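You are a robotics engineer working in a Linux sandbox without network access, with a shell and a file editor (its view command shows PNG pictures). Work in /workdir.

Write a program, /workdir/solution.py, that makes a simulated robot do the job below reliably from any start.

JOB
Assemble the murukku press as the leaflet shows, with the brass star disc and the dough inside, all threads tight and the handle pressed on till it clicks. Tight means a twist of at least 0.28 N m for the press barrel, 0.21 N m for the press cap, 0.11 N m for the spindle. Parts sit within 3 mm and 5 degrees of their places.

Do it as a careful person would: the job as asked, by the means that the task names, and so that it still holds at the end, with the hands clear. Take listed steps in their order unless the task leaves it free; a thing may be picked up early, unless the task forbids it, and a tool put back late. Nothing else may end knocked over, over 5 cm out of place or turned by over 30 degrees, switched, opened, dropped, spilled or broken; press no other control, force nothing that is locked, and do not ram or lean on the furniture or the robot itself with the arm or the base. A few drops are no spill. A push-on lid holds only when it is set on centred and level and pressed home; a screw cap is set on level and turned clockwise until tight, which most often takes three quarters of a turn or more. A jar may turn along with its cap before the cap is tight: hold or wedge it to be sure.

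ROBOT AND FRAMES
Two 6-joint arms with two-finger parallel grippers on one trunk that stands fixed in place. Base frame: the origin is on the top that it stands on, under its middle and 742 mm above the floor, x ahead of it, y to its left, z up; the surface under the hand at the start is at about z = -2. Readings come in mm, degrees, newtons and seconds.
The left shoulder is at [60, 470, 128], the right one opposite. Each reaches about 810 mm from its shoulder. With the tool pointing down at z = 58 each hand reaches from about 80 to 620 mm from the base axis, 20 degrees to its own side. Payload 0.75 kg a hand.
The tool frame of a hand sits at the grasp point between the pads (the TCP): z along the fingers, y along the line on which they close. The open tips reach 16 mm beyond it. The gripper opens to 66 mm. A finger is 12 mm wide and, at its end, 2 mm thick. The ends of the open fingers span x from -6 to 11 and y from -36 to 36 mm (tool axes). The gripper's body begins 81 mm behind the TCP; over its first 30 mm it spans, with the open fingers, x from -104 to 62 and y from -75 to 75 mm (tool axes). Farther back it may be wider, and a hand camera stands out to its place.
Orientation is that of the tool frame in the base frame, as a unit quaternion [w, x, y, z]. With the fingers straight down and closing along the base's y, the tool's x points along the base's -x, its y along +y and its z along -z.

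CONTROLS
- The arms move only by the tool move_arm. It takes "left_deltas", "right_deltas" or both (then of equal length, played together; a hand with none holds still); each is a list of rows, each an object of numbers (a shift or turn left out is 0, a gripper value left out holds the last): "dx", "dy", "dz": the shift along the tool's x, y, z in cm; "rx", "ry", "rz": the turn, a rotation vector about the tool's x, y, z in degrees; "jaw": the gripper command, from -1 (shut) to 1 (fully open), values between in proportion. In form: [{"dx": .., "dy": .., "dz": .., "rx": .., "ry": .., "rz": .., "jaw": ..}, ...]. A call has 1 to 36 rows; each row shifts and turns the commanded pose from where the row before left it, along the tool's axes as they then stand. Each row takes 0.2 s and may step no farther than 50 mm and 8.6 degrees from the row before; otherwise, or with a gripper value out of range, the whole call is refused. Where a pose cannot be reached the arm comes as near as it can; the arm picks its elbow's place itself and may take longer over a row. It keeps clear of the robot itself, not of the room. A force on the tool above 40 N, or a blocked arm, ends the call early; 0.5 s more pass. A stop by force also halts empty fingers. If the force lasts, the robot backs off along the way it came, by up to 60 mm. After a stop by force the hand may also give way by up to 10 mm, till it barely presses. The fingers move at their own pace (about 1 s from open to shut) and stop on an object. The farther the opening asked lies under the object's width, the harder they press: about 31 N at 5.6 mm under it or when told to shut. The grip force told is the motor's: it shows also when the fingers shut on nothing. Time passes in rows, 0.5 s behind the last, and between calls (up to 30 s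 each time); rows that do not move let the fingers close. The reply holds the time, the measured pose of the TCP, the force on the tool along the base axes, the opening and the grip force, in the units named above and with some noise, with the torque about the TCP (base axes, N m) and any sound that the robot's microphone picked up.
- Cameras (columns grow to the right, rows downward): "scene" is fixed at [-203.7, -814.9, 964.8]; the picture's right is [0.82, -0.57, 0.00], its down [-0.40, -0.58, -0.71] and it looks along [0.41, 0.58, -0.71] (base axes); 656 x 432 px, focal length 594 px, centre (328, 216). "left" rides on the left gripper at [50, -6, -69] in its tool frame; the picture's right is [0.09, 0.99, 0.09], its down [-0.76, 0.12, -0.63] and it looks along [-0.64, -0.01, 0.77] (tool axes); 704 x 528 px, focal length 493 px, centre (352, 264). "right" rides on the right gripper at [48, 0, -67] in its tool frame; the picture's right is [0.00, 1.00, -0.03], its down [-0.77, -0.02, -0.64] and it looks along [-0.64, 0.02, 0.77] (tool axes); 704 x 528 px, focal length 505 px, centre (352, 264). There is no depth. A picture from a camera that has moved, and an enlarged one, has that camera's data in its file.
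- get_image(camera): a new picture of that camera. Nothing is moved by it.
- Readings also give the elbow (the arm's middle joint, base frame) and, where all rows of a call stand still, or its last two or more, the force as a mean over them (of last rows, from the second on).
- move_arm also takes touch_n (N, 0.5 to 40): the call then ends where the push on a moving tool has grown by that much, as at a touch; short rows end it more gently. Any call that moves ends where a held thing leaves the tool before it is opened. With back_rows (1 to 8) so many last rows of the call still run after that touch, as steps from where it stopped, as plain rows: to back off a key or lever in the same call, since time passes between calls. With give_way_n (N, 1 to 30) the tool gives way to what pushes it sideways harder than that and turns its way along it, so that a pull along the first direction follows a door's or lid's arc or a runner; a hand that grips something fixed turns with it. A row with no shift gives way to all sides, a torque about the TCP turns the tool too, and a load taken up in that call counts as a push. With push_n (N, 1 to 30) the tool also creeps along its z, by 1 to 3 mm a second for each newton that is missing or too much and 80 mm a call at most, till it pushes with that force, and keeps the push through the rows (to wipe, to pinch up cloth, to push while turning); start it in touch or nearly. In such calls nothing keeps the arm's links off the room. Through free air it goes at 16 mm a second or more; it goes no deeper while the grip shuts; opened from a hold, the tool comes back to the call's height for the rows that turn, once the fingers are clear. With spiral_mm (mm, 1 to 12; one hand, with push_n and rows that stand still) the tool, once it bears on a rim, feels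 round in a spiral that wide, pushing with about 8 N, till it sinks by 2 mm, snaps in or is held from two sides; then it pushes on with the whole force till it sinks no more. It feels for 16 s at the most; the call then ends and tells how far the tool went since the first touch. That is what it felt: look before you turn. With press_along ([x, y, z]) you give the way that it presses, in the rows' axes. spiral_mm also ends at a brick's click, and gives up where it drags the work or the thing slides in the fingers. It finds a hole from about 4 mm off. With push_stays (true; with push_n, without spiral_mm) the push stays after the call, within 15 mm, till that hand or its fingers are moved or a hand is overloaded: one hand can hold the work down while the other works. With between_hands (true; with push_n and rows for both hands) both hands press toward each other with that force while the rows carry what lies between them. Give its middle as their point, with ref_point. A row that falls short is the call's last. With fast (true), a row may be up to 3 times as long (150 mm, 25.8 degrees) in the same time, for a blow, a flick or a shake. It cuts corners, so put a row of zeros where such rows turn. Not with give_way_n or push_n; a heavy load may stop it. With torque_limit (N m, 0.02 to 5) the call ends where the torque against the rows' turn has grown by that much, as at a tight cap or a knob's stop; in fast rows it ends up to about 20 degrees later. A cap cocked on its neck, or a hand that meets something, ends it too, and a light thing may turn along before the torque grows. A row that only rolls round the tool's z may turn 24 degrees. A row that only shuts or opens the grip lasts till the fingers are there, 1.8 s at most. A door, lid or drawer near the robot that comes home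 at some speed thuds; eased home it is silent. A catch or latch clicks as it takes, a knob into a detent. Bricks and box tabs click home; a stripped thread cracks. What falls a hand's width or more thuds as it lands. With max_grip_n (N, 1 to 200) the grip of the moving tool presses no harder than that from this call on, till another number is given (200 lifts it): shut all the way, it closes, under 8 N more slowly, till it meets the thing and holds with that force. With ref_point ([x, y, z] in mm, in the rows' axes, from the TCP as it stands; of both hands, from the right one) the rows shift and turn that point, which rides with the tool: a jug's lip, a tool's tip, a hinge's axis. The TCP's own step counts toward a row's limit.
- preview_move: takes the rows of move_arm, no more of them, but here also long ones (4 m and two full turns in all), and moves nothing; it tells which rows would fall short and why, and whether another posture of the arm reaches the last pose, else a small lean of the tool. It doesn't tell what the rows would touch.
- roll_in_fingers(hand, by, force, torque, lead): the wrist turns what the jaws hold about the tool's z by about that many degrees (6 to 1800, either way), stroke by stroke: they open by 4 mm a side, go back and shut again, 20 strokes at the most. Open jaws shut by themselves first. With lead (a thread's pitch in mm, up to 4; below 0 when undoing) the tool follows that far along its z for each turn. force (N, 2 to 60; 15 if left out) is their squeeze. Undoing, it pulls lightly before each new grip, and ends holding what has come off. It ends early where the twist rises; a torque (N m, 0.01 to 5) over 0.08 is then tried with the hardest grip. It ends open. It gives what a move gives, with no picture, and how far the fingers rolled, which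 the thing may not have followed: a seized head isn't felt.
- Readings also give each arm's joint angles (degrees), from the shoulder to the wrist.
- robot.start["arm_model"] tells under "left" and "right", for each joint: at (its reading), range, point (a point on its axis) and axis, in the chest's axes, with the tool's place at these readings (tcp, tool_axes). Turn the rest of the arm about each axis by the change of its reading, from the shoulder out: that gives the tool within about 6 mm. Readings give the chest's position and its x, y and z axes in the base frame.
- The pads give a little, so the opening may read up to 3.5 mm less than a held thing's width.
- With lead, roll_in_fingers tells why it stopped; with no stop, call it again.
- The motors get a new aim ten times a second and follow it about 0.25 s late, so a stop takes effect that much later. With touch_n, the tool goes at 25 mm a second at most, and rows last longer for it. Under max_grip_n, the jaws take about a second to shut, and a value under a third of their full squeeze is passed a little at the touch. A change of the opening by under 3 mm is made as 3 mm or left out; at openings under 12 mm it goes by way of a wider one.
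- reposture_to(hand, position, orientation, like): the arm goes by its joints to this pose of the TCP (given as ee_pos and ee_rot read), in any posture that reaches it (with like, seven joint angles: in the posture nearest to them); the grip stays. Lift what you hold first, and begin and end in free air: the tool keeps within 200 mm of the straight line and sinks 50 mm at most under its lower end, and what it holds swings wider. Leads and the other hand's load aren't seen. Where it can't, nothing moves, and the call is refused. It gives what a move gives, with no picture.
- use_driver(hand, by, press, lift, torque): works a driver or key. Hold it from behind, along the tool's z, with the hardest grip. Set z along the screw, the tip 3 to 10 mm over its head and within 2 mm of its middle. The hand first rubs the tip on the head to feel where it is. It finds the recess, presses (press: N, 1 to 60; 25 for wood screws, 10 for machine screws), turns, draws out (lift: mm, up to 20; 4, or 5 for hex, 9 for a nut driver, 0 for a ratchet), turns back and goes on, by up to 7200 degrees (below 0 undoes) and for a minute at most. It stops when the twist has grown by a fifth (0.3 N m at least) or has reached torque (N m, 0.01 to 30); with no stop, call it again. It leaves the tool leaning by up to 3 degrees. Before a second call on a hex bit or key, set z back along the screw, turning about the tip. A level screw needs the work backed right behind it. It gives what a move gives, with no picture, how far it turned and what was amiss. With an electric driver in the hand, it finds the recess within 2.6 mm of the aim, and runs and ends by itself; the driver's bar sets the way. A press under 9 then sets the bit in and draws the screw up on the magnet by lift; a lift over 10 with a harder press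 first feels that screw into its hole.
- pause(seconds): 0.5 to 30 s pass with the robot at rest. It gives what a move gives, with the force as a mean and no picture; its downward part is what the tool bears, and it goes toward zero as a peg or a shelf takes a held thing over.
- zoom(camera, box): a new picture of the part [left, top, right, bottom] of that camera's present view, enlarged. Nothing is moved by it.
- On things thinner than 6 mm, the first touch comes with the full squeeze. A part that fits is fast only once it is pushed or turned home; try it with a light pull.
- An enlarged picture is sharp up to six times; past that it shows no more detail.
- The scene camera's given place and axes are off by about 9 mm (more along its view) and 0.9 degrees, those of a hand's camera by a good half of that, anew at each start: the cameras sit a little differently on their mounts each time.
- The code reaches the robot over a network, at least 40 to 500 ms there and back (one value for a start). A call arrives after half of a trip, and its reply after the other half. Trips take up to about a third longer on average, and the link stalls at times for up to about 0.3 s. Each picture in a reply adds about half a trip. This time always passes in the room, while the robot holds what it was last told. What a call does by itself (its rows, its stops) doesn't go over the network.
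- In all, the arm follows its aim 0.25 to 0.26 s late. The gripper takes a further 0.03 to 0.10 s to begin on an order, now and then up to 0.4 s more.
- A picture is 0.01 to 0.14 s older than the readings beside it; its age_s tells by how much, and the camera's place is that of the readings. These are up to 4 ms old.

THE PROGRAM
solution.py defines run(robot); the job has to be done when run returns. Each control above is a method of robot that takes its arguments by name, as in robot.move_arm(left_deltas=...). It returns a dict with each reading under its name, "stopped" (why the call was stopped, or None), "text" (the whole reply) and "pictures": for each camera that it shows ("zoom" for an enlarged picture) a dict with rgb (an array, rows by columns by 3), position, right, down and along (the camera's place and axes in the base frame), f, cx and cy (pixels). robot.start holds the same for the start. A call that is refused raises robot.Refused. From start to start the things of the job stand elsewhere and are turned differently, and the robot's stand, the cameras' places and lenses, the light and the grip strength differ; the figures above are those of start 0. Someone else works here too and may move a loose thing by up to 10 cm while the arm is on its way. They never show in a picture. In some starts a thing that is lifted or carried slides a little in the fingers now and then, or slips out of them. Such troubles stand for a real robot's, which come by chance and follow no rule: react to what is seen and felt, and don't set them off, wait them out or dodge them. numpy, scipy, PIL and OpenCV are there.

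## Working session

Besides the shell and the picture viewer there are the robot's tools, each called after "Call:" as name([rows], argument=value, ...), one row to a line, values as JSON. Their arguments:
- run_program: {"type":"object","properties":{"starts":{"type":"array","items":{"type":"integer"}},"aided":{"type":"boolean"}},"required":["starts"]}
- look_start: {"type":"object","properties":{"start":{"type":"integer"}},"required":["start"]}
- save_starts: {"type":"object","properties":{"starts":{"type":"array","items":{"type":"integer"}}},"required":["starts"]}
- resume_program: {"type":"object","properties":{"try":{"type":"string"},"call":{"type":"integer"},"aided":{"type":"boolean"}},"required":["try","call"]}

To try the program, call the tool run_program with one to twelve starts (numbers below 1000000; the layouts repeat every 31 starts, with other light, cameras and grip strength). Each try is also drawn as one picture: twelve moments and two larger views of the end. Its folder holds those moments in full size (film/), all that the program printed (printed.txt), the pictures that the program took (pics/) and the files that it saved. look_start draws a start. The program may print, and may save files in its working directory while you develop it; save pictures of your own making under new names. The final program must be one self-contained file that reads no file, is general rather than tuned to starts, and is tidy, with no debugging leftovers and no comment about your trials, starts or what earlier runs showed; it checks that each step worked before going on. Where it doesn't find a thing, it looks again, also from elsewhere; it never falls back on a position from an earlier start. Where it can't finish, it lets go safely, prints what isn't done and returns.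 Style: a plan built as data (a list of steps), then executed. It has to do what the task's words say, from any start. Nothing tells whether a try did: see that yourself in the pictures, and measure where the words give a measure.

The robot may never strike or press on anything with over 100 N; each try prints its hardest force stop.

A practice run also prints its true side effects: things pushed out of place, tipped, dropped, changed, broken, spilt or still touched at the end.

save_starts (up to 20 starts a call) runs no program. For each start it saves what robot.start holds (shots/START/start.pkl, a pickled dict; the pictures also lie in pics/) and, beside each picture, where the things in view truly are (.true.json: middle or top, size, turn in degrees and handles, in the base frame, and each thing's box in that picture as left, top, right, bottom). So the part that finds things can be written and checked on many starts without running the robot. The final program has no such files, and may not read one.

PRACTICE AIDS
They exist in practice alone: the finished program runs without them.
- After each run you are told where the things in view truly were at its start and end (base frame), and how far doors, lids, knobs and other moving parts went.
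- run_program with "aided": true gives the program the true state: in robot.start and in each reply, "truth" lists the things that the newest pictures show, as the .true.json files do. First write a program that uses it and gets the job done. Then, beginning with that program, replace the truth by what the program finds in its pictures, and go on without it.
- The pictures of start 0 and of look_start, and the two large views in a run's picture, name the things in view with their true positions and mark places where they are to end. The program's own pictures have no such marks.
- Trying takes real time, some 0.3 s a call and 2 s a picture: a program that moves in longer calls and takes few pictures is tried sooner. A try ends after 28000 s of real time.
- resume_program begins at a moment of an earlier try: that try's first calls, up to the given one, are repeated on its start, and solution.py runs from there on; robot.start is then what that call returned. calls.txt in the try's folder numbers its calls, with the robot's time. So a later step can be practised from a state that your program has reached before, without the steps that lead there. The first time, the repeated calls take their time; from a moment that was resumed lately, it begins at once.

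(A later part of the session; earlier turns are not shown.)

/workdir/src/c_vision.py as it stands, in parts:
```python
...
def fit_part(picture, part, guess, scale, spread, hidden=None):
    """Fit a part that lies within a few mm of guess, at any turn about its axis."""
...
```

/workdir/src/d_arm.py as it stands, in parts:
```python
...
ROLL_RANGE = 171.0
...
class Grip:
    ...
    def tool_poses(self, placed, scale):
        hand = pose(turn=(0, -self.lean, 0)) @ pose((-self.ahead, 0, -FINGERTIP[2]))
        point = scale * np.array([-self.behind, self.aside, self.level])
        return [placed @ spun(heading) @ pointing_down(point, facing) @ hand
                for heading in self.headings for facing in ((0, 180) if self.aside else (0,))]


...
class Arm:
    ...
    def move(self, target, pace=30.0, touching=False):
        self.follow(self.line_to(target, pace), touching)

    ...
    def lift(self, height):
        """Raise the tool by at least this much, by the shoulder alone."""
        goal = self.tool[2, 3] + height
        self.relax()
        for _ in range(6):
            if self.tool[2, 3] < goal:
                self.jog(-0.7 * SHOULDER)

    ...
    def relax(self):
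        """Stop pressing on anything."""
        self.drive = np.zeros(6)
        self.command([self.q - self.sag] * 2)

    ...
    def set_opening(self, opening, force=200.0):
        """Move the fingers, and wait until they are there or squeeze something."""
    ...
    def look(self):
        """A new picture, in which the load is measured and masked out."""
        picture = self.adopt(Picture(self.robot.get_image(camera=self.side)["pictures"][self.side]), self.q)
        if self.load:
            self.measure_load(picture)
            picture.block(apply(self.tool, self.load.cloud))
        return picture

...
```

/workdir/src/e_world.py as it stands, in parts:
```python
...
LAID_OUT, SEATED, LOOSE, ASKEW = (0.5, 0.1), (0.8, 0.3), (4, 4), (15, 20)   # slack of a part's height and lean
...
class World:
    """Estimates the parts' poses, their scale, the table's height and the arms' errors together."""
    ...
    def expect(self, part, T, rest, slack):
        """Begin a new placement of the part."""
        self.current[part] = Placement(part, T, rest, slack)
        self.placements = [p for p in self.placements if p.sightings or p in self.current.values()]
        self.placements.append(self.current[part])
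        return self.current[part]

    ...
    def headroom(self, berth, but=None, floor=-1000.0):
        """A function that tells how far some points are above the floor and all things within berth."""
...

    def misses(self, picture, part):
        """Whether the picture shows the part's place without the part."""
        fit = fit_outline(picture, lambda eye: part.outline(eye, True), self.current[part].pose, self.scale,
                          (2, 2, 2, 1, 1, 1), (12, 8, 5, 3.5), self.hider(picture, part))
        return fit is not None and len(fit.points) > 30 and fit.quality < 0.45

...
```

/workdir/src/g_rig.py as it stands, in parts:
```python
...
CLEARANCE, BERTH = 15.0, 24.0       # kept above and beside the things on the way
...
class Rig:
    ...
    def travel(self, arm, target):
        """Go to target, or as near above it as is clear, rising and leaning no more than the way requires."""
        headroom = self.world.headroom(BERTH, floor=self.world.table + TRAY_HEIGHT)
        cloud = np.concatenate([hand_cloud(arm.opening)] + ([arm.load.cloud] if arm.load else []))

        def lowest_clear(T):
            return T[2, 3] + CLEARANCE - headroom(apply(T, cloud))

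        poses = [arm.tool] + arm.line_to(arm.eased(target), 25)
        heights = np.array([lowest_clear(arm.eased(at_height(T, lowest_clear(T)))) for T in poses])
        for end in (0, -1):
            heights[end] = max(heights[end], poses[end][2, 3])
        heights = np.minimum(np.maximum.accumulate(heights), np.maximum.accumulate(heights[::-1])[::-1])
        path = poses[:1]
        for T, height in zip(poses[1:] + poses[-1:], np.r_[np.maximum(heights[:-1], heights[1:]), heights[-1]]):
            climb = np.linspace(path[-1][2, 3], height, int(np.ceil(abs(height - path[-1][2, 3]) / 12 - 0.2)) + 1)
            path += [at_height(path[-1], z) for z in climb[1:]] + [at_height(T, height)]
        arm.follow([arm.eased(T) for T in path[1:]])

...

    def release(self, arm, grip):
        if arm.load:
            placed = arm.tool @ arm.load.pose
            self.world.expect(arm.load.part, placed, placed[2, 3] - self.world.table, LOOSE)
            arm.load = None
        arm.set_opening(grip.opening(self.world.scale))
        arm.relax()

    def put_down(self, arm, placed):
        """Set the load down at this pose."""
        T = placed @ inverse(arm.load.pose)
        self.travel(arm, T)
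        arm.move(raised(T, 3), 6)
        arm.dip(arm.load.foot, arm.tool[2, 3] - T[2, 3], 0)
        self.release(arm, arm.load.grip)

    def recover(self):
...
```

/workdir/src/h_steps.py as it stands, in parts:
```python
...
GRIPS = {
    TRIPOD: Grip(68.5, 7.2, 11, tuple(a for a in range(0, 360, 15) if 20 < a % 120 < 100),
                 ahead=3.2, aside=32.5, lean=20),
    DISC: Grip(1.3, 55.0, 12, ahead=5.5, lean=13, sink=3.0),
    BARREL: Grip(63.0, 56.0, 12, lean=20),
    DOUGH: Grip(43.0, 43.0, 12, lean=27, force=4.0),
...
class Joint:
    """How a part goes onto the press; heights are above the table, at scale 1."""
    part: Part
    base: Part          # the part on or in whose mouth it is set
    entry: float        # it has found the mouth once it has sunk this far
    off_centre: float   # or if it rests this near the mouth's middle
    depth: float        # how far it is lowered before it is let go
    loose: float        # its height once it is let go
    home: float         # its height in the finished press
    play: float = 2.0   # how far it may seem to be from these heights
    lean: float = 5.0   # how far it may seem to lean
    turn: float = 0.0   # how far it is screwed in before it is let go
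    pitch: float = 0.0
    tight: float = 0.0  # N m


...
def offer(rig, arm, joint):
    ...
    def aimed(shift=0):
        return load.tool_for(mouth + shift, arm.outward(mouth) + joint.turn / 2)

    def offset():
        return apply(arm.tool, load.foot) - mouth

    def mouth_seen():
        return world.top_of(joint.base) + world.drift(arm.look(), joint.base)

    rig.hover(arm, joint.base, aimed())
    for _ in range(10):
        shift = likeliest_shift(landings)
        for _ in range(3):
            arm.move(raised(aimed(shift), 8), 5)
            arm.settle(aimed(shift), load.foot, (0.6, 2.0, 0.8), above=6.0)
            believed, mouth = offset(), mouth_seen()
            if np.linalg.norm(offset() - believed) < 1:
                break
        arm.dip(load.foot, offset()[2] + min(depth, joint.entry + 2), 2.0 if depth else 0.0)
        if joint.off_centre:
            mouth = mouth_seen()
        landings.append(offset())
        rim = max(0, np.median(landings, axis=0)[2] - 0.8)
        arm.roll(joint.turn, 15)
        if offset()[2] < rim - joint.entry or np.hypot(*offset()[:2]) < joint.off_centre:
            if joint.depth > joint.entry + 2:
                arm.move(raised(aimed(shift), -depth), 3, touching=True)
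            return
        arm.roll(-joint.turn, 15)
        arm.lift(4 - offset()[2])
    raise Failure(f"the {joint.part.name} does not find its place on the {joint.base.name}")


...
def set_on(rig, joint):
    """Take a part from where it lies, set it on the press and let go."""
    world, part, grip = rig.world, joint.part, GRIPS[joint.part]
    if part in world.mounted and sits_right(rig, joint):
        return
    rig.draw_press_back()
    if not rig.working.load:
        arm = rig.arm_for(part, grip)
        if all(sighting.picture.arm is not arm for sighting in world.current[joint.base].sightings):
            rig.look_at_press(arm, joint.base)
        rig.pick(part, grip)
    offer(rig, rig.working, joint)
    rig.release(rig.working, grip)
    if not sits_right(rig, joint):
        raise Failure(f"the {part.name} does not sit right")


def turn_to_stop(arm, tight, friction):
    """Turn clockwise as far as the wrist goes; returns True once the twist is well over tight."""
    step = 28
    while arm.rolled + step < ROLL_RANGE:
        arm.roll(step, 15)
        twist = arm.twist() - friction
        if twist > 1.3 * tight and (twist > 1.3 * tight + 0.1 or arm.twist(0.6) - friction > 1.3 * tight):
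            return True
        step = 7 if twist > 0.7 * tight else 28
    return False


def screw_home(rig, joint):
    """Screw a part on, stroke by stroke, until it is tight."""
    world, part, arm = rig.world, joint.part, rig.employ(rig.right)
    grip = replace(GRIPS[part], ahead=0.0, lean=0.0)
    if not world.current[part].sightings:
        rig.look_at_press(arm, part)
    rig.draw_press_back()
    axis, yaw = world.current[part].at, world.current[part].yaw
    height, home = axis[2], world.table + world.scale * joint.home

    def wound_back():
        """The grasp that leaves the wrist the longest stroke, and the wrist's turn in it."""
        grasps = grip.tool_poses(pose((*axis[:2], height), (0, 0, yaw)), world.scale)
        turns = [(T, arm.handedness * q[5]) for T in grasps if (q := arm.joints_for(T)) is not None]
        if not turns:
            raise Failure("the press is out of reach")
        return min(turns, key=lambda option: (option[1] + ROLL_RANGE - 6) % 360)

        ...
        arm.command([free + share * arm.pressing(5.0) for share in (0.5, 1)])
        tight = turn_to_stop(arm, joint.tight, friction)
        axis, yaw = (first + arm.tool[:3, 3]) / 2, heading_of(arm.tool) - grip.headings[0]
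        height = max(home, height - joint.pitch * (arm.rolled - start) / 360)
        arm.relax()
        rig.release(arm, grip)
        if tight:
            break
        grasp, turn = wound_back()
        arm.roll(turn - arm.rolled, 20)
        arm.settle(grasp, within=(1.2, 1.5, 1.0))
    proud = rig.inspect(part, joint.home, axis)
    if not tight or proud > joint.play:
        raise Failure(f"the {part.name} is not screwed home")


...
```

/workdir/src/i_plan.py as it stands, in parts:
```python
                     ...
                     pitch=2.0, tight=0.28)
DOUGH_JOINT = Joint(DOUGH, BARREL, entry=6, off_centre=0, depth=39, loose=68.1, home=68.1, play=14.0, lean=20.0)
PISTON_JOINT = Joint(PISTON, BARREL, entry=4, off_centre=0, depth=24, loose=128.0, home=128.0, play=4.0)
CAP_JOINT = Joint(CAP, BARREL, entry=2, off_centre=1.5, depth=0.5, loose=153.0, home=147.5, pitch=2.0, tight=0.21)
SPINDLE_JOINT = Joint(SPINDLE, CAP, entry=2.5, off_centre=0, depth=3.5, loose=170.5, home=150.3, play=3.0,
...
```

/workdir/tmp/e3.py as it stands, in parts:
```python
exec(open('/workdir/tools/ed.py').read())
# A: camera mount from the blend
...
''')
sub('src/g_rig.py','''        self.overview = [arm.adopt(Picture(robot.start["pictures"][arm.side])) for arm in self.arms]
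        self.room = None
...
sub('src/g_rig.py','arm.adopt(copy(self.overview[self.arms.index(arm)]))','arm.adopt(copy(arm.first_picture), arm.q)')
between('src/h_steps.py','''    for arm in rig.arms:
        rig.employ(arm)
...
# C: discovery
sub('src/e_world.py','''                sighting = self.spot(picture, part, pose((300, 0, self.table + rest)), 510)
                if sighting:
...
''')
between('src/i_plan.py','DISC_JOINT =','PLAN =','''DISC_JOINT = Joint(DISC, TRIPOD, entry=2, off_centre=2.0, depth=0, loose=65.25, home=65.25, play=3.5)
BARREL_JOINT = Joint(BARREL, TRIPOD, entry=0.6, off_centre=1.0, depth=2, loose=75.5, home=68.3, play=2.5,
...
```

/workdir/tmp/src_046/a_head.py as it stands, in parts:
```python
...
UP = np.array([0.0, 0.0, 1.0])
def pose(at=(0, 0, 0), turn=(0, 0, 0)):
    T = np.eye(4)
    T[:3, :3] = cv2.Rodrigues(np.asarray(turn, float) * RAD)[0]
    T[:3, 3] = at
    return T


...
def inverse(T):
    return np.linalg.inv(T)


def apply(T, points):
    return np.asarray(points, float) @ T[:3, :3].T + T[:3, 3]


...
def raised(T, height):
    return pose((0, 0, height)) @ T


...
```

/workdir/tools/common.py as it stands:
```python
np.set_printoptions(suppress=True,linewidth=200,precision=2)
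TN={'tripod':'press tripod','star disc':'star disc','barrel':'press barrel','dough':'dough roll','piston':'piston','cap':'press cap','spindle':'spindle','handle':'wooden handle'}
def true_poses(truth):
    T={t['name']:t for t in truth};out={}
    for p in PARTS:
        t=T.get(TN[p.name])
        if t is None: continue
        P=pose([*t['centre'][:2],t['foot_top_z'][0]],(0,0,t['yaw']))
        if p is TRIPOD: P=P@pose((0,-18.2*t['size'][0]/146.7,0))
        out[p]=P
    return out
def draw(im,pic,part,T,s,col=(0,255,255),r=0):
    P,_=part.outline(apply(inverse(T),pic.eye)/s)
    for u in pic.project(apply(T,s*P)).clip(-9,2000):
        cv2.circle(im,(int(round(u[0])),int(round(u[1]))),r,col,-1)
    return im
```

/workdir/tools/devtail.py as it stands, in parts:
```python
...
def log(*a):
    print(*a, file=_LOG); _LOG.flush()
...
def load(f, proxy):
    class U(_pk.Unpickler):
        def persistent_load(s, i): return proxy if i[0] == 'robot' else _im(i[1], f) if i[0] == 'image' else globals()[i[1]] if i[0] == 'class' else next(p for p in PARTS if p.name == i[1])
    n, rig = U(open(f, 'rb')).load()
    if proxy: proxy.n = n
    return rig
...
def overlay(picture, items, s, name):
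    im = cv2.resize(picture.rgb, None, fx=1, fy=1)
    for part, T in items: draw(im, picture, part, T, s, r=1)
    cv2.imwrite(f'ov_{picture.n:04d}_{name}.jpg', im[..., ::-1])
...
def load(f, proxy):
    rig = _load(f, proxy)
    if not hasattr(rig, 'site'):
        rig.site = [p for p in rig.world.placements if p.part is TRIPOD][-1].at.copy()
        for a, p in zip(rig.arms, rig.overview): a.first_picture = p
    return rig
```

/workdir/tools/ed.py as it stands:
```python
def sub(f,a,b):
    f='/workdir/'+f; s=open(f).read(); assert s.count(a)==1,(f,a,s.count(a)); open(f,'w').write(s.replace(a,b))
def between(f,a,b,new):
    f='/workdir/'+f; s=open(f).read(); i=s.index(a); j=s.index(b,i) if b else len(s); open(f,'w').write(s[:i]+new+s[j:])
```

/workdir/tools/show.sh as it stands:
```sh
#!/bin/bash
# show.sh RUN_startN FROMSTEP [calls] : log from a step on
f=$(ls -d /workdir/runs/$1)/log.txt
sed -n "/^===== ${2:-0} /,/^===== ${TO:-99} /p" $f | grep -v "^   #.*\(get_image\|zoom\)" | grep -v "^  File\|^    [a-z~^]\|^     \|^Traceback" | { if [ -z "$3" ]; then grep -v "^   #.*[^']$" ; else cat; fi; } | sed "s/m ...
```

```bash
cd /workdir && W=160 TO=2 tools/show.sh 049_start4 1 c | head -40
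```

```text
===== 1 stand the tripod within reach
 #47 t112 mv 21} p[279.0, -337.3, 208.4] F[5.0, 3.9, -1.2] M[0.26, -.25, -.04] o66.0 g0.0 
 #48 t114 mv 2, 'max_grip_n': 200.0} p[281.0, 324.1, 208.7] F[6.0, -5.2, -2.1] M[-.15, -.31, .04] o19.0 g0.1 
 #49 t119 mv 15} p[374.9, 100.0, 193.7] F[-10.7, 13.5, -5.4] M[0.38, .3, .03] o19.0 g0.0 
 seen tripod:0.89/1.0 | cost 125.0 s 1.066 table -1.7 new [] .5s
 #51 t124 mv 16} p[442.8, 54.1, 115.0] F[-15.7, 16.3, -5.0] M[-.27, -.33, .03] o19.0 g0.1 
 #53 t126 mv 2} p[444.8, 53.8, 114.8] F[-16.0, 15.6, -4.2] M[-.24, -.36, .04] o19.0 g0.0 
 settled 1 calls, miss [-.21 -.72 -.2 .08 .06 .02]
 #54 t128 mv 6} p[446.3, 52.9, 95.2] F[3.6, -4.9, 6.2] M[0.4, .29, .0] o19.0 g0.0 
 #55 t129 mv 2} p[446.0, 53.6, 90.5] F[-5.0, 3.2, 3.3] M[-.29, -.28, .04] o19.0 g0.1 
 #56 t130 mv 2} p[446.1, 53.7, 90.6] F[8.1, -10.0, 1.9] M[-.18, -.28, .05] o19.0 g0.0 
 #57 t132 mv 2} p[445.3, 54.4, 90.6] F[12.4, -12.6, 2.6] M[-.09, -.05, .05] o19.0 g0.0 
 settled 3 calls, miss [0.17 -.44 .13 -.31 -.05 -.47]
 #58 t133 mv 2, 'max_grip_n': 200.0} p[444.2, 54.4, 90.7] F[2.9, -7.1, -.6] M[-.02, -.34, .13] o8.2 g33.2 
 MOVED piston [220.0, -182.0, 15.0] [207.0, -201.0, 15.0] 0
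 MOVED press cap [406.0, -185.0, 16.0] [393.0, -190.0, 16.0] 0
 MOVED spindle [368.0, -309.0, 54.0] [365.0, -316.0, 54.0] 0
 MOVED wooden handle [255.0, -295.0, 11.0] [251.0, -311.0, 11.0] 0
 MOVED spindle tray [321.0, -241.0, 16.0] [312.0, -253.0, 16.0] 0
 #59 t138 mv 18} p[162.1, -57.0, 108.8] F[-1.8, 24.9, -10.5] M[-.29, -.11, -.14] o7.5 g33.0 
 #60 t140 mv 5} p[163.4, -58.8, 92.7] F[-.1, -3.8, 2.2] M[0.71, -.03, .04] o7.5 g33.0 
 #61 t141 mv 4} p[163.8, -59.5, 91.8] F[1.9, -5.0, 2.7] M[0.7, .01, .04] o7.5 g33.4 
 DIP 2.6 [0.41 -1.07 -.8 ]
 #62 t143 mv 2, 'max_grip_n': 200.0} p[163.9, -59.2, 91.3] F[1.2, -1.8, 3.3] M[0.46, .1, .08] o18.4 g0.1 
 #63 t144 mv 2} p[163.4, -60.1, 91.8] F[-.1, -2.8, -1.0] M[0.47, -.02, .11] o18.4 g0.0 
 #64 t151 mv 30} p[279.5, 320.4, 211.3] F[-1.9, -.3, -10.8] M[-.18, -.44, .04] o18.4 g0.1 
 #65 t157 mv 23} p[145.5, -98.3, 119.0] F[-2.6, -12.6, -3.8] M[0.37, .03, -.04] o66.0 g0.1 
 seen tripod:0.96/1.0 | cost 124.9 s 1.066 table -1.7 new [] .5s
 INSPECT tripod proud .23 tilt .2 [144.38 -74.1 -1.47] moved [0.38 1.9 ] vs truth (([-1.6 , 1.59, 1.53]), 0) tripod yaw 159.0
== checkpoint s1 66 real 246 s
===== 2 lay the star disc into the ring
```

```bash
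cd /workdir && W=150 TO=5 tools/show.sh 049_start13 4 c | tail -n +88 | grep -v "MOVED star\|MOVED press b" | head -64
```

```text
 #199 t385 mv 2} p[165.2, -72.4, 138.0] F[1.7, -2.8, -.8] M[0.38, .01, .08] o53.7 g30.1 
 MOVED press tripod [167.0, -64.0, 33.0] [170.0, -71.0, 33.0] 0
 #200 t387 mv 2} p[165.5, -72.9, 136.4] F[4.6, 7.3, 5.4] M[-.3, .17, .07] o51.3 g29.0 
 STROKE False -154..154 [163.25 -77.51 142.21] [1.93 -1.03 -4.72] 51.3 .09 .12 .14 .10 .10 .03 .08 .07 .11 .06 .08
 #201 t388 mv 2} p[165.6, -73.0, 136.4] F[-3.6, -10.3, .0] M[0.11, .05, -.01] o51.3 g28.6 
 #202 t389 mv 2, 'max_grip_n': 200.0} p[166.1, -72.1, 136.3] F[-1.0, 1.0, 1.4] M[-.34, .19, -.04] o66.0 g0.1 
 #203 t390 mv 2} p[166.1, -72.1, 136.3] F[-1.6, -4.3, -.5] M[-.2, .13, -.08] o66.0 g0.0 
 MOVED press tripod [170.0, -71.0, 33.0] [191.0, -61.0, 43.0] 10
 #204 t394 mv 16} p[172.4, -74.4, 140.5] F[0.2, -9.0, 3.0] M[0.01, -.05, -.24] o66.0 g0.0 
 #205 t395 mv 2} p[169.7, -73.9, 140.2] F[3.7, -2.8, 3.5] M[0.1, -.56, -.28] o66.0 g0.1 
 #206 t396 mv 2} p[167.2, -73.2, 140.9] F[5.9, 3.8, 7.0] M[-.59, -.31, -.25] o66.0 g0.2 
 #207 t397 mv 2} p[167.0, -72.9, 141.1] F[8.6, 7.6, 9.8] M[-.63, -.33, -.2] o66.0 g0.0 
 #208 t398 mv 2} p[165.4, -72.3, 141.0] F[7.6, 3.9, 7.4] M[-.09, -.2, -.21] o66.0 g0.2 
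 settled 4 calls, miss [0.9 .11 .08 -.1 -.01 -.35]
 MOVED press tripod [188.0, -59.0, 45.0] [171.0, -52.0, 43.0] 17
 #209 t400 mv 2, 'max_grip_n': 200.0} p[154.5, -69.1, 142.0] F[1.1, 6.5, 3.6] M[-.33, -.07, -.03] o0.0 g22.2 
!! screw the barrel tight: the fingers have missed the barrel
 #210 t401 mv 2} p[147.4, -67.7, 141.8] F[-1.2, -1.9, .4] M[0.0, -.07, -.04] o0.0 g22.6 
 MOVED press tripod [169.0, -53.0, 42.0] [157.0, -58.0, 33.0] 0
 #211 t410 mv 36} p[195.9, -98.7, 262.1] F[-6.1, -12.5, -9.6] M[0.3, -.17, -.03] o0.0 g22.8 
 #212 t411 mv 2} p[195.9, -98.7, 262.8] F[-5.7, -13.1, -9.8] M[0.36, -.15, .07] o0.0 g22.5 
 seen barrel:0.95/0.9 | cost 185.5 s .992 table -5.3 new [] 1.4s
 #214 t414 mv 2, 'max_grip_n': 200.0} p[196.2, -98.6, 263.2] F[-1.1, -3.6, -1.6] M[-.11, .0, -.03] o65.5 g0.1 
 #215 t422 mv 33} p[153.8, -71.5, 178.7] F[-1.1, -8.7, -1.2] M[-.26, .12, -.06] o65.5 g0.0 
 settled 0 calls, miss [-1.34 .19 . .14 .13 .42]
 #217 t424 mv 8} p[154.0, -71.0, 144.5] F[-.3, 1.6, 6.4] M[-.33, .15, .04] o65.5 g0.0 
 #218 t425 mv 2} p[155.7, -71.8, 140.9] F[0.8, 2.5, 6.6] M[-.32, .12, .01] o65.5 g0.0 
 settled 1 calls, miss [0.52 .01 .12 .09 .09 .06]
 #219 t426 mv 2} p[155.9, -71.6, 138.7] F[-1.8, -6.0, -.2] M[0.34, -.08, .0] o65.5 g0.0 
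 #220 t427 mv 2} p[156.0, -71.7, 138.7] F[-1.1, -2.4, 1.2] M[0.1, .07, .02] o65.5 g0.1 
 #221 t428 pause {'seconds': .6} p[156.0, -71.7, 138.7] F[-1.1, -3.1, 2.9] M[0.1, .07, .01] o65.5 g0.1 
 #222 t430 mv 2, 'max_grip_n': 200.0} p[154.6, -71.2, 138.8] F[-1.2, 1.4, 3.7] M[-.33, .0, -.07] o54.2 g32.9 
 #223 t431 mv 2} p[154.6, -71.1, 138.8] F[0.6, 5.8, 8.4] M[-.26, -.02, -.05] o54.2 g33.0 
 MOVED press tripod [157.0, -59.0, 33.0] [159.0, -62.0, 33.0] 0
 #224 t432 mv 2} p[156.1, -72.7, 135.6] F[1.4, 2.7, 6.0] M[-.25, .11, .3] o55.3 g32.8 
 #225 t433 mv 1} p[157.6, -72.7, 135.2] F[1.5, -.5, 5.6] M[0.13, .01, .38] o54.4 g32.6 
 #226 t434 pause {'seconds': .6} p[157.7, -72.8, 135.2] F[2.7, .5, 6.3] M[0.34, .01, .4] o54.2 g32.3 
 STROKE True -158..-125 [154.35 -76.65 140.01] [3.02 -1.74 -3.62] 54.2 m.01 .31 .38 m.39
 #227 t436 mv 2} p[157.8, -72.8, 135.2] F[-2.2, -11.3, -.3] M[0.59, .06, .02] o54.2 g32.4 
 #228 t438 mv 2, 'max_grip_n': 200.0} p[157.8, -73.2, 135.2] F[-1.7, -7.1, -2.7] M[0.34, -.01, -.04] o66.0 g0.1 
 #229 t439 mv 2} p[157.8, -73.2, 135.2] F[-.1, -2.9, -.3] M[0.01, .05, -.04] o66.0 g0.0 
 #230 t445 mv 27} p[154.8, -71.1, 181.0] F[0.7, -1.0, -8.6] M[0.3, -.19, .02] o66.0 g0.1 
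 seen barrel:0.97/0.9 | cost 185.1 s .992 table -5.3 new [] .6s
 INSPECT barrel proud .86 tilt .1 [152.44 -80.82 63.33] moved [-3.42 -3.25] vs truth (([-1.66, -.84, .33]), 0) tripod yaw -16.0
== checkpoint s4 231 real 606 s
===== 5 put the dough into the barrel
```

```bash
cd /workdir && for d in runs/048_* runs/049_*; do echo -n "$(basename $d) "; sed -n '/^===== 4 /,/^===== 5 /p' $d/log.txt | grep STROKE | tail -1 | sed 's/  */ /g; s/ 0\./ ./g' | sed 's/\[[^]]*\] //' | cut -c1-150; done; sed -n '120,200p' tools/devtail.py
```

```text
048_start1  STROKE True -157..-20 [-3.91 -1.98 -2.33] 58.5 .06 .14 .12 .18 .82
048_start11  STROKE True -158..-48 [-0.44 -2.1 -1.64] 59.4 .10 .09 .08 .41 m.47
048_start13  STROKE True -160..118 [ .08 -0.91 -3.17] 54.6 .12 .06 .08 .07 .01 .02 .07 .11 .13 .59
048_start16  STROKE True -156..-66 [-1.98 -2.9 -5.13] 56.7 .07 .23 .36 .51 m.48
048_start18  STROKE True -151..134 [-1.83 -0.47 -3.85] 52.5 .01 .11 .06 .09 .07 .14 .05 .02 .07 .32 .48 m.46
048_start19  STROKE True -153..160 [-0.02 -0.29 -3.21] 51.7 .06 .09 .10 .11 .09 .09 .09 .12 .05 .03 .40 .58
048_start21  STROKE True -155..-67 [-1.21 .32 -2.26] 59.4 -.04 .01 .38 .75
048_start22  STROKE True -156..66 [-1.09 -0.95 -1.78] 58.9 .08 .07 .03 .08 .09 .07 .08 .45 m.41
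048_start23  STROKE True -154..-122 [-0.09 -0.72 -1.28] 55.8 .30 .61
048_start24  STROKE True -152..126 [-1.37 -0.54 -3.25] 55.4 .13 .05 .11 .13 .14 .11 .12 .14 .09 .57
048_start25  STROKE True -152..-43 [-0.74 -1.78 -2.79] 53.9 .07 .05 .12 .74
048_start6  STROKE True -161..-79 [-0.25 -1.37 -3.4 ] 57.4 .10 .04 .60
049_start0  STROKE True -153..153 [-0.29 -1.3 -3.51] 50.4 .07 .07 .11 .05 .11 .10 .08 .10 .05 .02 .46 m.44
049_start13  STROKE True -158..-125 [ 3.02 -1.74 -3.62] 54.2 m.01 .31 .38 m.39
049_start2  STROKE True -156..15 [-1.39 -1.42 -4.03] 54.2 .08 .08 .06 .08 .09 .39 .73
049_start20  STROKE True -156..-18 [-0.29 -1.92 -3.08] 59.1 .06 .08 .08 .07 .46 m.53
049_start26  STROKE True -159..-126 [ .67 -1.62 -3.09] 50.2 .32 .55
049_start27  STROKE True -152..-126 [ .21 -0.21 -0.21] 58.0 .62
049_start28  STROKE True -151..-125 [ .3 -0.2 -0.91] 60.1 .51
049_start29  STROKE True -153..-72 [-0.24 -1.22 -0.84] 58.9 .07 .09 .76
049_start30  STROKE True -151..-126 [ .11 -0.68 -2.42] 58.0 .71
049_start32  STROKE True -152..-70 [-0.56 -2.84 -0.65] 58.3 .07 .10 .52
049_start4  STROKE True -152..42 [-2.96 -2.39 -3.96] 58.5 .08 .01 .09 .09 .07 .09 .41 m.41
049_start9  STROKE True -162..-80 [ .28 -0.63 -1.61] 52.8 .04 .07 .51
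_dip = Arm.dip
def _d(self, point, depth, force):
    p = apply(self.tool, point); _dip(self, point, depth, force); log('  DIP %.1f' % depth, apply(self.tool, point) - p)
Arm.dip = _d
_tw = Arm.twist
_TW = []
def _t(self, seconds=0.0):
    r = _tw(self, seconds); _TW.append(('m%.2f' if seconds else '%.2f') % r); return r
Arm.twist = _t
_tts = turn_to_stop
def turn_to_stop(arm, *a):
    p, r0 = arm.tool[:3, 3], arm.rolled; r = _tts(arm, *a); log('  STROKE', r, '%.0f..%.0f' % (r0, arm.rolled), p, arm.tool[:3, 3] - p, arm.opening, ' '.join(_TW).replace('0.', '.')); _TW.clear(); return r
def overlay(picture, items, s, name):
    im = cv2.resize(picture.rgb, None, fx=1, fy=1)
    for part, T in items: draw(im, picture, part, T, s, r=1)
    cv2.imwrite(f'ov_{picture.n:04d}_{name}.jpg', im[..., ::-1])
def scene(rig, at, half=90):
    r = rig.left.robot; p = Picture(SCENE0[0] if SCENE0 else r.get_image(camera='scene')['pictures']['scene'])
    if not SCENE0: SCENE0.append(dict(rgb=p.rgb, f=p.f, cx=p.centre[0]+.5, cy=p.centre[1]+.5, position=p.eye, right=p.camera[:3,0], down=p.camera[:3,1], along=p.camera[:3,2]))
    c = p.project(np.array(at, float)); h = half * p.pixels_per_mm(np.array(at, float))
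    r.zoom(camera='scene', box=[int(max(0, c[0]-1.5*h)), int(max(0, c[1]-h)), int(min(p.rgb.shape[1], c[0]+1.5*h)), int(min(p.rgb.shape[0], c[1]+h))])
SCENE0 = []
_ls = likeliest_shift
def likeliest_shift(m):
    r = _ls(m)
    if m: log('  LANDED', m[-1], 'next', r[:2])
    return r
_roll = Arm.roll
def _r(self, angle, pace):
    p = self.tool[:3, 3]; _roll(self, angle, pace)
    if self.load and angle: log('  TURNIN', angle, self.tool[:3, 3] - p)
Arm.roll = _r
_note = Proxy.note
_Y = {}
def _n(s, o):
    _note(s, o); T = {t['name']: t for t in o.get('truth') or []}
    for a, b, k in (('press tripod', 'press barrel', 4), ('press barrel', 'press cap', 8), ('press cap', 'spindle', 10)):
        if a in T and b in T and RIG:
            y = T[b]['yaw'] - T[a]['yaw']
            if getattr(RIG[0], 'done', 0) > k and b in _Y and abs(wrapped(y - _Y[b])) > 1.5: log('  TURNED', b, wrapped(y - _Y[b]), 'at', s.n, 'twists', _TW[-2:])
            elif getattr(RIG[0], 'done', 0) > k and b in _Y: continue
            _Y[b] = y
Proxy.note = _n
_drift = World.drift
def _dr(self, picture, part):
    _FITS.clear(); r = _drift(self, picture, part); L = picture.arm.load
    log('  DRIFT', r[:2], _FITS, 'offset', apply(picture.arm.tool, L.foot) - self.top_of(part) - r); return r
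World.drift = _dr
_load = load
def load(f, proxy):
    rig = _load(f, proxy)
    if not hasattr(rig, 'site'):
        rig.site = [p for p in rig.world.placements if p.part is TRIPOD][-1].at.copy()
        for a, p in zip(rig.arms, rig.overview): a.first_picture = p
    return rig
```

```bash
cd /workdir && W=150 TO=9 tools/show.sh 049_start30 7 | grep -v "MOVED star\|MOVED dough\|MOVED pist" | head -70; W=150 TO=10 tools/show.sh 049_start29 9 c | head -40
```

```text
===== 7 set the cap on the barrel
 seen cap:0.89/1.0 | cost 226.1 s 1.059 table -1.1 new [] .4s
 settled 0 calls, miss [-.69 -.61 .01 -.08 -.06 .34]
 settled 1 calls, miss [0.3 -.21 -.13 .02 .34 -.14]
 LOAD cap foot [0.37 -.08 31.56] lean [-.28 .28] moved [-.03 .1 .06] q .89 .89 3 vs truth (([-2.01, 4.32, -.83]), 0)
 seen barrel:0.95/0.7 | cost 225.5 s 1.059 table -1.1 new [] .4s
 LOAD cap foot [0.51 .05 31.39] lean [-.42 .13] moved [0.15 .13 -.17] q .97 .97 3 vs truth (([-2.18, 3.45, -.47]), 0)
 settled 5 calls, miss [-.41 -.74 5.64 -.29 -.2 -.22]
 LOAD cap foot [0.51 .07 31.39] lean [-.4 .11] moved [-.01 .02 . ] q .97 .97 3 vs truth (([-2.18, 3.68, -.56]), 1)
 DRIFT [0. .] [0] offset [-.42 -.73 5.64]
 MOVED press tripod [126.0, -76.0, 40.0] [123.0, -76.0, 40.0] 0
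 MOVED press barrel [142.0, -87.0, 117.0] [139.0, -88.0, 117.0] 0
 DIP 6.2 [-2.26 .1 -5.51]
 LOAD cap foot [0.6 .19 32.17] lean [0.43 -.24] moved [0.09 .12 .78] q .96 .96 3 vs truth (([-2.43, 3.68, -.85]), 0)
 DRIFT [0. .] [0] offset [-2.83 -.71 -.65]
 LANDED [-2.83 -.71 -.65] next [0. .]
 settled 2 calls, miss [-.38 -.89 5.44 -.52 -.16 -.36]
 LOAD cap foot [0.65 .18 32.11] lean [0.36 -.27] moved [0.05 -.01 -.06] q .98 .98 3 vs truth (([-2.12, 3.54, -.71]), 1)
 DRIFT [0. .] [0] offset [-.38 -.94 5.49]
 DIP 6.0 [0.83 1.84 -5.5 ]
 LOAD cap foot [0.66 .18 32.08] lean [0.37 -.25] moved [0.01 . -.04] q .97 .97 3 vs truth (([-2.3 , 3.48, -.17]), 1)
 DRIFT [0. .] [0] offset [0.44 .89 .03]
 MOVED press cap [142.0, -86.0, 177.0] [141.0, -87.0, 173.0] 7
 seen cap:0.85/1.0 | cost 231.2 s 1.059 table -1.1 new [] 1.1s
 INSPECT cap proud -3.34 tilt 7.5 [137.1 -84.3 157.57] moved [-2.18 -.64] vs truth (([-2.13, 2.78, 4.45]), 7) tripod yaw 54.0
!! set the cap on the barrel: the cap does not sit right
 seen cap:0.89/1.0 | cost 234.4 s 1.059 table -1.1 new [] .8s
 INSPECT cap proud -3.31 tilt 7.3 [137.4 -84.01 157.58] moved [-1.88 -.36] vs truth (([-1.89, 3.08, 4.48]), 7) tripod yaw 54.0
 seen cap:0.86/1.0 | cost 235.4 s 1.059 table -1.1 new [] 1.3s
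 MISSED barrel 315
== checkpoint miss 315 real 783 s
 seen cap:0.92/1.0 | cost 236.1 s 1.059 table -1.1 new [] 1.4s
 MISSED barrel 318
== checkpoint miss 318 real 789 s
 seen cap:0.88/1.0 | cost 244.7 s 1.059 table -1.1 new [] 1.4s
 MISSED barrel 320
== checkpoint miss 320 real 795 s
 seen | cost 244.7 s 1.059 table -1.1 new [] 1.4s
 MISSED barrel 322
== checkpoint miss 322 real 801 s
 seen tripod:0.81/0.8 cap:0.89/0.8 | cost 245.0 s 1.059 table -1.1 new [] 2.3s
 MISSED barrel 324
 seen | cost 245.0 s 1.059 table -1.1 new [] 1.4s
 MISSED barrel 326
 seen | cost 245.0 s 1.059 table -1.1 new [] 1.7s
 MISSED barrel 328
 seen tripod:0.81/0.7 cap:0.88/0.8 | cost 250.9 s 1.059 table -1.1 new [] 2.4s
 MISSED barrel 330
 seen | cost 250.9 s 1.059 table -1.1 new [] 1.6s
 MISSED barrel 332
 seen | cost 250.9 s 1.059 table -1.1 new [] 1.6s
 MISSED barrel 334
 seen cap:0.87/1.0 | cost 252.1 s 1.059 table -1.1 new [] 1.5s
 MISSED barrel 336
 seen | cost 252.1 s 1.059 table -1.1 new [] .7s
 MISSED barrel 338
!! set the cap on the barrel: the barrel is not to be seen
 seen cap:0.89/1.0 | cost 256.3 s 1.059 table -1.1 new [] .8s
 INSPECT cap proud -3.36 tilt 7.3 [137.27 -84.11 157.5 ] moved [-2.01 -.45] vs truth (([-2.01, 2.96, 4.4 ]), 7) tripod yaw 54.0
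 seen cap:0.85/1.0 | cost 257.5 s 1.059 table -1.1 new [] 1.6s
 MISSED barrel 343
 seen cap:0.89/1.0 | cost 257.9 s 1.059 table -1.1 new [] 1.4s
 MISSED barrel 346
 seen cap:0.86/1.0 | cost 259.0 s 1.059 table -1.2 new [] 1.4s
 MISSED barrel 348
 seen | cost 259.0 s 1.059 table -1.2 new [] 1.2s
 MISSED barrel 350
 seen tripod:0.80/0.8 barrel:0.93/0.2 cap:0.92/0.8 | cost 264.9 s 1.059 table -1.2 new ['barrel'] 3.7s
 seen cap:0.86/1.0 | cost 264.0 s 1.059 table -1.2 new [] 1.1s
 settled 0 calls, miss [-.16 -.76 .01 -.3 .09 -.24]
===== 9 set the spindle into the cap
 #432 t756 mv 2, 'max_grip_n': 200.0} p[152.7, -97.2, 221.2] F[1.9, 6.8, -3.7] M[0.41, -.17, .02] o45.1 g0.1 
 #433 t762 mv 27} p[434.1, -385.2, 144.7] F[-13.0, -3.6, -5.1] M[0.19, -.46, .03] o45.1 g0.1 
 seen spindle:0.88/1.0 | cost 208.1 s 1.063 table -3.3 new [] .5s
 #435 t765 mv 7} p[434.6, -384.6, 138.4] F[11.4, 3.7, 3.4] M[-.21, .4, -.03] o45.1 g0.1 
 settled 0 calls, miss [1.19 -.25 -. -.26 -.14 -.55]
 #437 t768 mv 10} p[434.4, -384.4, 94.1] F[2.5, 1.2, 7.0] M[-.24, .41, .02] o45.1 g0.1 
 #438 t769 mv 2} p[433.0, -383.7, 92.8] F[3.9, .4, 5.7] M[-.19, .45, .06] o45.1 g0.0 
 #439 t770 mv 2} p[433.0, -383.7, 92.7] F[1.8, .0, 3.9] M[-.02, .42, .0] o45.1 g0.1 
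 #440 t770 mv 2} p[433.0, -383.7, 92.7] F[-.3, -.3, 2.5] M[0.01, .4, -.03] o45.1 g0.0 
 #441 t772 mv 2} p[433.1, -384.2, 92.7] F[-4.5, -1.0, 2.5] M[0.01, .33, -.06] o45.1 g0.0 
 settled 4 calls, miss [-.26 .19 -.15 .06 .2 -.06]
 #442 t773 mv 2, 'max_grip_n': 200.0} p[433.1, -384.2, 92.7] F[-1.7, .6, 3.2] M[0.04, .38, -.05] o24.6 g31.1 
 #443 t776 mv 36} p[431.8, -383.7, 136.8] F[1.5, 1.2, 1.3] M[-.09, .03, -.02] o0.0 g21.6 STOP:stopped in row 5 (right hand): the held thing left the t
!! set the spindle into the cap: stopped in row 5 (right hand): the held thing left the tool; the commanded pose is now the measured one
 #444 t776 mv 2} p[432.9, -384.8, 143.9] F[0.7, .6, -8.1] M[-.05, -.21, .03] o0.0 g21.9 
 #445 t778 mv 2, 'max_grip_n': 200.0} p[432.9, -384.8, 144.0] F[-.4, .4, -8.4] M[0.05, -.37, .02] o45.3 g0.0 
 #446 t780 mv 4} p[436.0, -385.1, 149.6] F[-2.3, 1.4, -5.1] M[-.13, .35, -.03] o45.3 g0.0 
 seen spindle:0.90/1.0 | cost 209.6 s 1.063 table -3.3 new [] .5s
 #448 t783 mv 7} p[435.0, -385.2, 147.1] F[14.9, 3.1, -.4] M[0.2, -.41, .03] o45.3 g0.1 
 #450 t784 mv 2} p[434.6, -384.2, 149.7] F[-10.6, -2.3, -6.5] M[0.02, -.44, -.02] o45.3 g0.0 
 #451 t785 mv 2} p[432.5, -385.2, 147.9] F[3.5, .8, 4.3] M[0.21, -.34, .01] o45.3 g0.0 
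 settled 2 calls, miss [-.03 -.67 .76 -.2 -.61 .09]
 #452 t788 mv 11} p[433.6, -384.2, 101.4] F[3.2, .5, 6.3] M[-.19, .41, .05] o45.3 g0.1 
 #453 t789 mv 2} p[433.0, -384.3, 97.4] F[-.7, -.1, 4.4] M[-.07, .05, -.04] o45.3 g0.1 
 #454 t790 mv 2} p[432.8, -384.5, 94.7] F[-.1, -.1, 5.1] M[-.07, .22, -.02] o45.3 g0.1 
 #455 t791 mv 2} p[432.6, -384.5, 92.7] F[-2.1, .5, 3.8] M[0.02, -.07, .0] o45.3 g0.0 
 settled 3 calls, miss [0.01 .11 -.21 -.04 .28 -.07]
 #456 t792 mv 2, 'max_grip_n': 200.0} p[432.4, -384.9, 91.8] F[1.3, .7, 4.6] M[-.15, .17, -.01] o24.6 g30.4 
 #457 t795 mv 36} p[429.8, -383.5, 139.1] F[0.2, 1.2, -.4] M[-.06, -.05, -.02] o0.0 g24.5 STOP:stopped in row 5 (right hand): the held thing left the 
!! set the spindle into the cap: stopped in row 5 (right hand): the held thing left the tool; the commanded pose is now the measured one
 #458 t796 mv 2} p[429.9, -383.7, 139.1] F[-5.1, -1.3, -4.4] M[0.19, -.19, .0] o0.0 g24.2 
 #459 t798 mv 2, 'max_grip_n': 200.0} p[430.0, -383.6, 139.1] F[7.7, .9, 4.4] M[-.01, .47, -.04] o45.5 g0.0 
 #460 t800 mv 5} p[432.8, -385.1, 143.8] F[-5.4, -1.3, -6.6] M[-.01, -.34, .09] o45.5 g0.1 
 seen spindle:0.88/1.0 | cost 209.1 s 1.063 table -3.3 new [] .5s
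 #462 t802 mv 7} p[433.5, -385.5, 134.9] F[-1.1, -1.9, 2.6] M[0.07, .16, -.08] o45.5 g0.1 
 settled 0 calls, miss [0.31 .73 -. .18 .03 -.41]
 #464 t805 mv 9} p[432.8, -387.5, 95.8] F[2.7, .1, 5.5] M[-.04, .49, -.09] o45.5 g0.2 
 #465 t806 mv 2} p[433.7, -385.6, 93.1] F[-9.4, -2.3, -.4] M[-.18, .4, .03] o45.5 g0.0 
 #466 t807 mv 2} p[432.9, -385.5, 93.3] F[15.2, 4.5, -2.1] M[-.14, .12, .01] o45.5 g0.1 
```

```bash
cd /workdir && for st in 2 3 5 6 7 9 11; do echo -n "step $st: "; for d in runs/048_* runs/049_*; do echo -n "$(sed -n "/^===== $st /,/^===== $((st+1)) /p" $d/log.txt | grep -c LANDED) "; done; echo; done; for d in runs/048_* runs/049_*; do sed -n "/^===== 7 /,/^===== 8 /p" $d/log.txt | grep -E "DRIFT|INSPECT" | sed 's/  */ /g; s/ 0\./ ./g; s/-0\./-./g; s/DRIFT \[0\. \.\] \[0\] offset//; s/INSPECT cap//; s/\[[^]]*\] moved/moved/; s/vs truth.*//' | head -7 | tr '\n' '|' | cut -c1-220; echo; done
```

```text
step 2: 0 0 0 0 0 0 0 0 0 0 0 0 0 0 0 0 0 0 0 0 0 0 0 0 
step 3: 0 3 0 0 0 0 0 1 0 0 0 0 0 0 3 0 0 1 0 2 0 4 0 0 
step 5: 0 0 0 0 0 0 0 0 0 0 0 0 0 1 0 0 0 0 0 0 0 0 0 0 
step 6: 0 0 0 0 0 0 0 0 0 0 0 0 0 0 0 0 0 1 0 0 0 0 0 0 
step 7: 0 0 0 0 0 0 0 0 0 0 0 0 0 0 0 0 0 0 0 0 1 0 0 0 
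step 9: 0 0 0 0 0 0 0 0 0 0 0 0 0 0 0 0 0 0 0 0 0 0 0 0 
step 11: 0 0 0 0 1 1 2 2 1 0 0 1 2 0 0 0 0 1 0 0 0 0 1 0 
 DRIFT [0. .] [0.84] offset [-.28 -.29 6.27]| DRIFT [0. .] [0.8] offset [-.27 -.17 -1.22]|  proud -.67 tilt .2 moved [-.28 .25] |

  [-.36 -.37 6.37]|  [-.09 -.23 .05]|  proud 1.20 tilt .5 moved [-.11 -.53] |


  [ .03 -.01 5.79]|  [-.24 -.02 -.51]|  proud 1.28 tilt .5 moved [-.04 -.42] |

  [-.35 -.39 6.4 ]|  [ .03 -.64 -.29]|  proud -.05 tilt .6 moved [-.14 .4 ] |

  [-.04 -.43 6.45]|  [-.04 -.85 .46]|  proud -1.15 tilt .5 moved [-.34 -.13] |

  [-.37 -.51 6.85]|  [-.26 -.02 .3 ]|  proud 1.11 tilt .6 moved [-.19 .19] |

  [ .16 -1.2 7.37]|  [-.14 -.06 -.71]|  proud .22 tilt .5 moved [-.16 -.29] |

  [-.32 .07 5.72]|  [0.13 .4 .13]|  proud .99 tilt .5 moved [-.44 -.44] |

  [-.16 .14 4.99]|  [-.18 -.13 .86]|  proud 1.06 tilt .5 moved [-.11 -.46] |

  [ .25 -.31 5.36]|  [-.14 -.38 .43]|  proud -.11 tilt .6 moved [-.02 -.42] |

  [-.66 -.59 7.62]|  [ .07 -.28 -1.47]|  proud -.89 tilt .5 moved [0. .27] |

  [-.43 -.58 5. ]|  [-.01 -.8 .86]|  proud -.38 tilt .5 moved [-.39 -.41] |

  [-.02 -.47 5.73]|  [-.51 -.35 -.27]|  proud 1.24 tilt .6 moved [-.64 -.47] |



  [0.19 .14 7.01]|  [-.04 -1.38 .02]|  proud .46 tilt .3 moved [ .24 -.61] |

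  [ .35 -.13 5.2 ]|  [ .24 -.22 -.35]|  proud -.21 tilt .6 moved [-.04 -.33] |

  [ .42 -.62 6.09]|  [ .5 .01 -1.86]|  proud -.69 tilt .5 moved [ .29 -1.02] |

  [-.01 -.76 6.19]|  [ .16 -.29 -1.22]|  proud -.64 tilt .4 moved [-.3 -.55] |

  [-.42 -.73 5.64]|  [-2.83 -.71 -.65]|  [-.38 -.94 5.49]|  [0.44 .89 .03]|  proud -3.34 tilt 7.5 moved [-2.18 -.64] |  proud -3.31 tilt 7.3 moved [-1.88 -.36] |  proud -3.36 tilt 7.3 moved [-2.01 -.45] |

  [-.27 -1.05 5.39]|  [-.64 -.25 1.85]|  proud -.59 tilt .6 moved [-.38 -.3 ] |

  [ .07 -.55 6.99]|  [-.04 .09 -.83]|  proud .89 tilt .3 moved [-.25 -.3 ] |

  [-.29 -.55 5.57]|  [-.25 -.33 -.53]|  proud -.78 tilt .4 moved [-.21 .11] |
```

```bash
cd /workdir && cp -r src tmp/src_049 && python - <<'E'
exec(open('tools/ed.py').read())
f='src/g_rig.py'
sub(f,'''        def lowest_clear(T):
            return T[2, 3] + CLEARANCE - headroom(apply(T, cloud))
''','''        droop = arm.load.grip.aside / 2 if arm.load else 0

        def lowest_clear(T):
            return T[2, 3] + CLEARANCE + droop - headroom(apply(T, cloud))
''')
sub(f,'''if arm.load else []))

        droop''','''if arm.load else []))
        droop''')
between(f,'    def release(self','    def put_down','''    def release(self, arm, grip):
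        """Open the fingers; if they jam in a bore, open them higher up."""
        opening = grip.opening(self.world.scale)
        if arm.load:
            placed = arm.tool @ arm.load.pose
            self.world.expect(arm.load.part, placed, placed[2, 3] - self.world.table, LOOSE)
            arm.load = None
        for _ in range(4):
            arm.set_opening(opening)
            if arm.opening > opening - 3:
                break
            arm.set_opening(arm.opening - 3, grip.force)
            arm.lift(4)
        arm.relax()

''')
f='src/h_steps.py'
sub(f,'''    turn: float = 0.0   # how far''','''    tries: int = 10     # how often the mouth is felt for before it is looked at anew
    turn: float = 0.0   # how far''')
sub(f,"    for _ in range(10):\n        shift","    for _ in range(joint.tries):\n        shift")
sub(f,'''            if joint.depth > joint.entry + 2:
''','''            if depth > 20:
                arm.move(raised(aimed(shift), 12 - depth), 3)
            if joint.depth > joint.entry + 2:
''')
sub(f,'''        if all(sighting.picture.arm is not arm for sighting in world.current[joint.base].sightings):
''','''        seen_by = [sighting.picture.arm for sighting in world.current[joint.base].sightings]
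        if arm not in seen_by and part not in world.mounted:
''')
sub(f,'''    """Turn clockwise as far as the wrist goes; returns True once the twist is well over tight."""
    step = 28
    while arm.rolled + step < ROLL_RANGE:
''','''    """Turn clockwise as far as the wrist goes and the grip holds; returns whether the twist is well over tight."""
    step, gripped = 28, arm.opening
    while arm.rolled + step < ROLL_RANGE and arm.opening > gripped - 1.2:
''')
sub(f,"ahead=0.0, lean=0.0)","ahead=0.5, lean=0.0)")
sub(f,'''    def wound_back():
        """The grasp that leaves the wrist the longest stroke, and the wrist's turn in it."""
        grasps = grip.tool_poses(pose((*axis[:2], height), (0, 0, yaw)), world.scale)
''','''    def placed():
        return pose((*axis[:2], height), (0, 0, yaw))

    def wound_back():
        """The grasp that leaves the wrist the longest stroke, and the wrist's turn in it."""
        grasps = grip.tool_poses(placed(), world.scale)
''')
sub(f,'''        grasp, turn = wound_back()
''','''        axis = world.between_fingers(arm.look(), part, placed())
        grasp, turn = wound_back()
''')
f='src/e_world.py'
sub(f,'''    def misses(self''','''    def between_fingers(self, picture, part, guess):
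        """Where an upright part stands between the open fingers, within a few mm of guess."""
        fit = fit_part(picture, part, guess, self.scale, (3, 3, 1.5, 0.05, 0.05, 5))
        return (fit.pose if fit and fit.quality > 0.7 else guess)[:3, 3]

    def misses(self''')
f='src/i_plan.py'
sub(f,"depth=39,","depth=35,")
sub(f,"loose=153.0, home=147.5, pitch=2.0, tight=0.21)","loose=153.0, home=147.5, tries=1,\n                  pitch=2.0, tight=0.21)")
E
cat >> tools/devtail.py <<'E'
_bf = World.between_fingers
def _b(self, picture, part, guess):
    fit = fit_part(picture, part, guess, self.scale, (3, 3, 1.5, 0.05, 0.05, 5)); r = _bf(self, picture, part, guess)
    log('  BETWEEN', part.name, (fit.pose - guess)[:3, 3] if fit else None, 'q %.2f n %d' % (fit.quality, len(fit.points)) if fit else '', 'in tool', apply(inverse(picture.arm.tool), r + self.scale * GRIPS[part].level * UP))
    if fit: overlay(picture, [(part, fit.pose)], self.scale, 'btw')
    return r
World.between_fingers = _b
E
python tools/build.py dev; rm -rf runs/0[0-3]*_* runs/04[0-2]_*; du -sh runs
```

```text
{}
3.2G	runs
```

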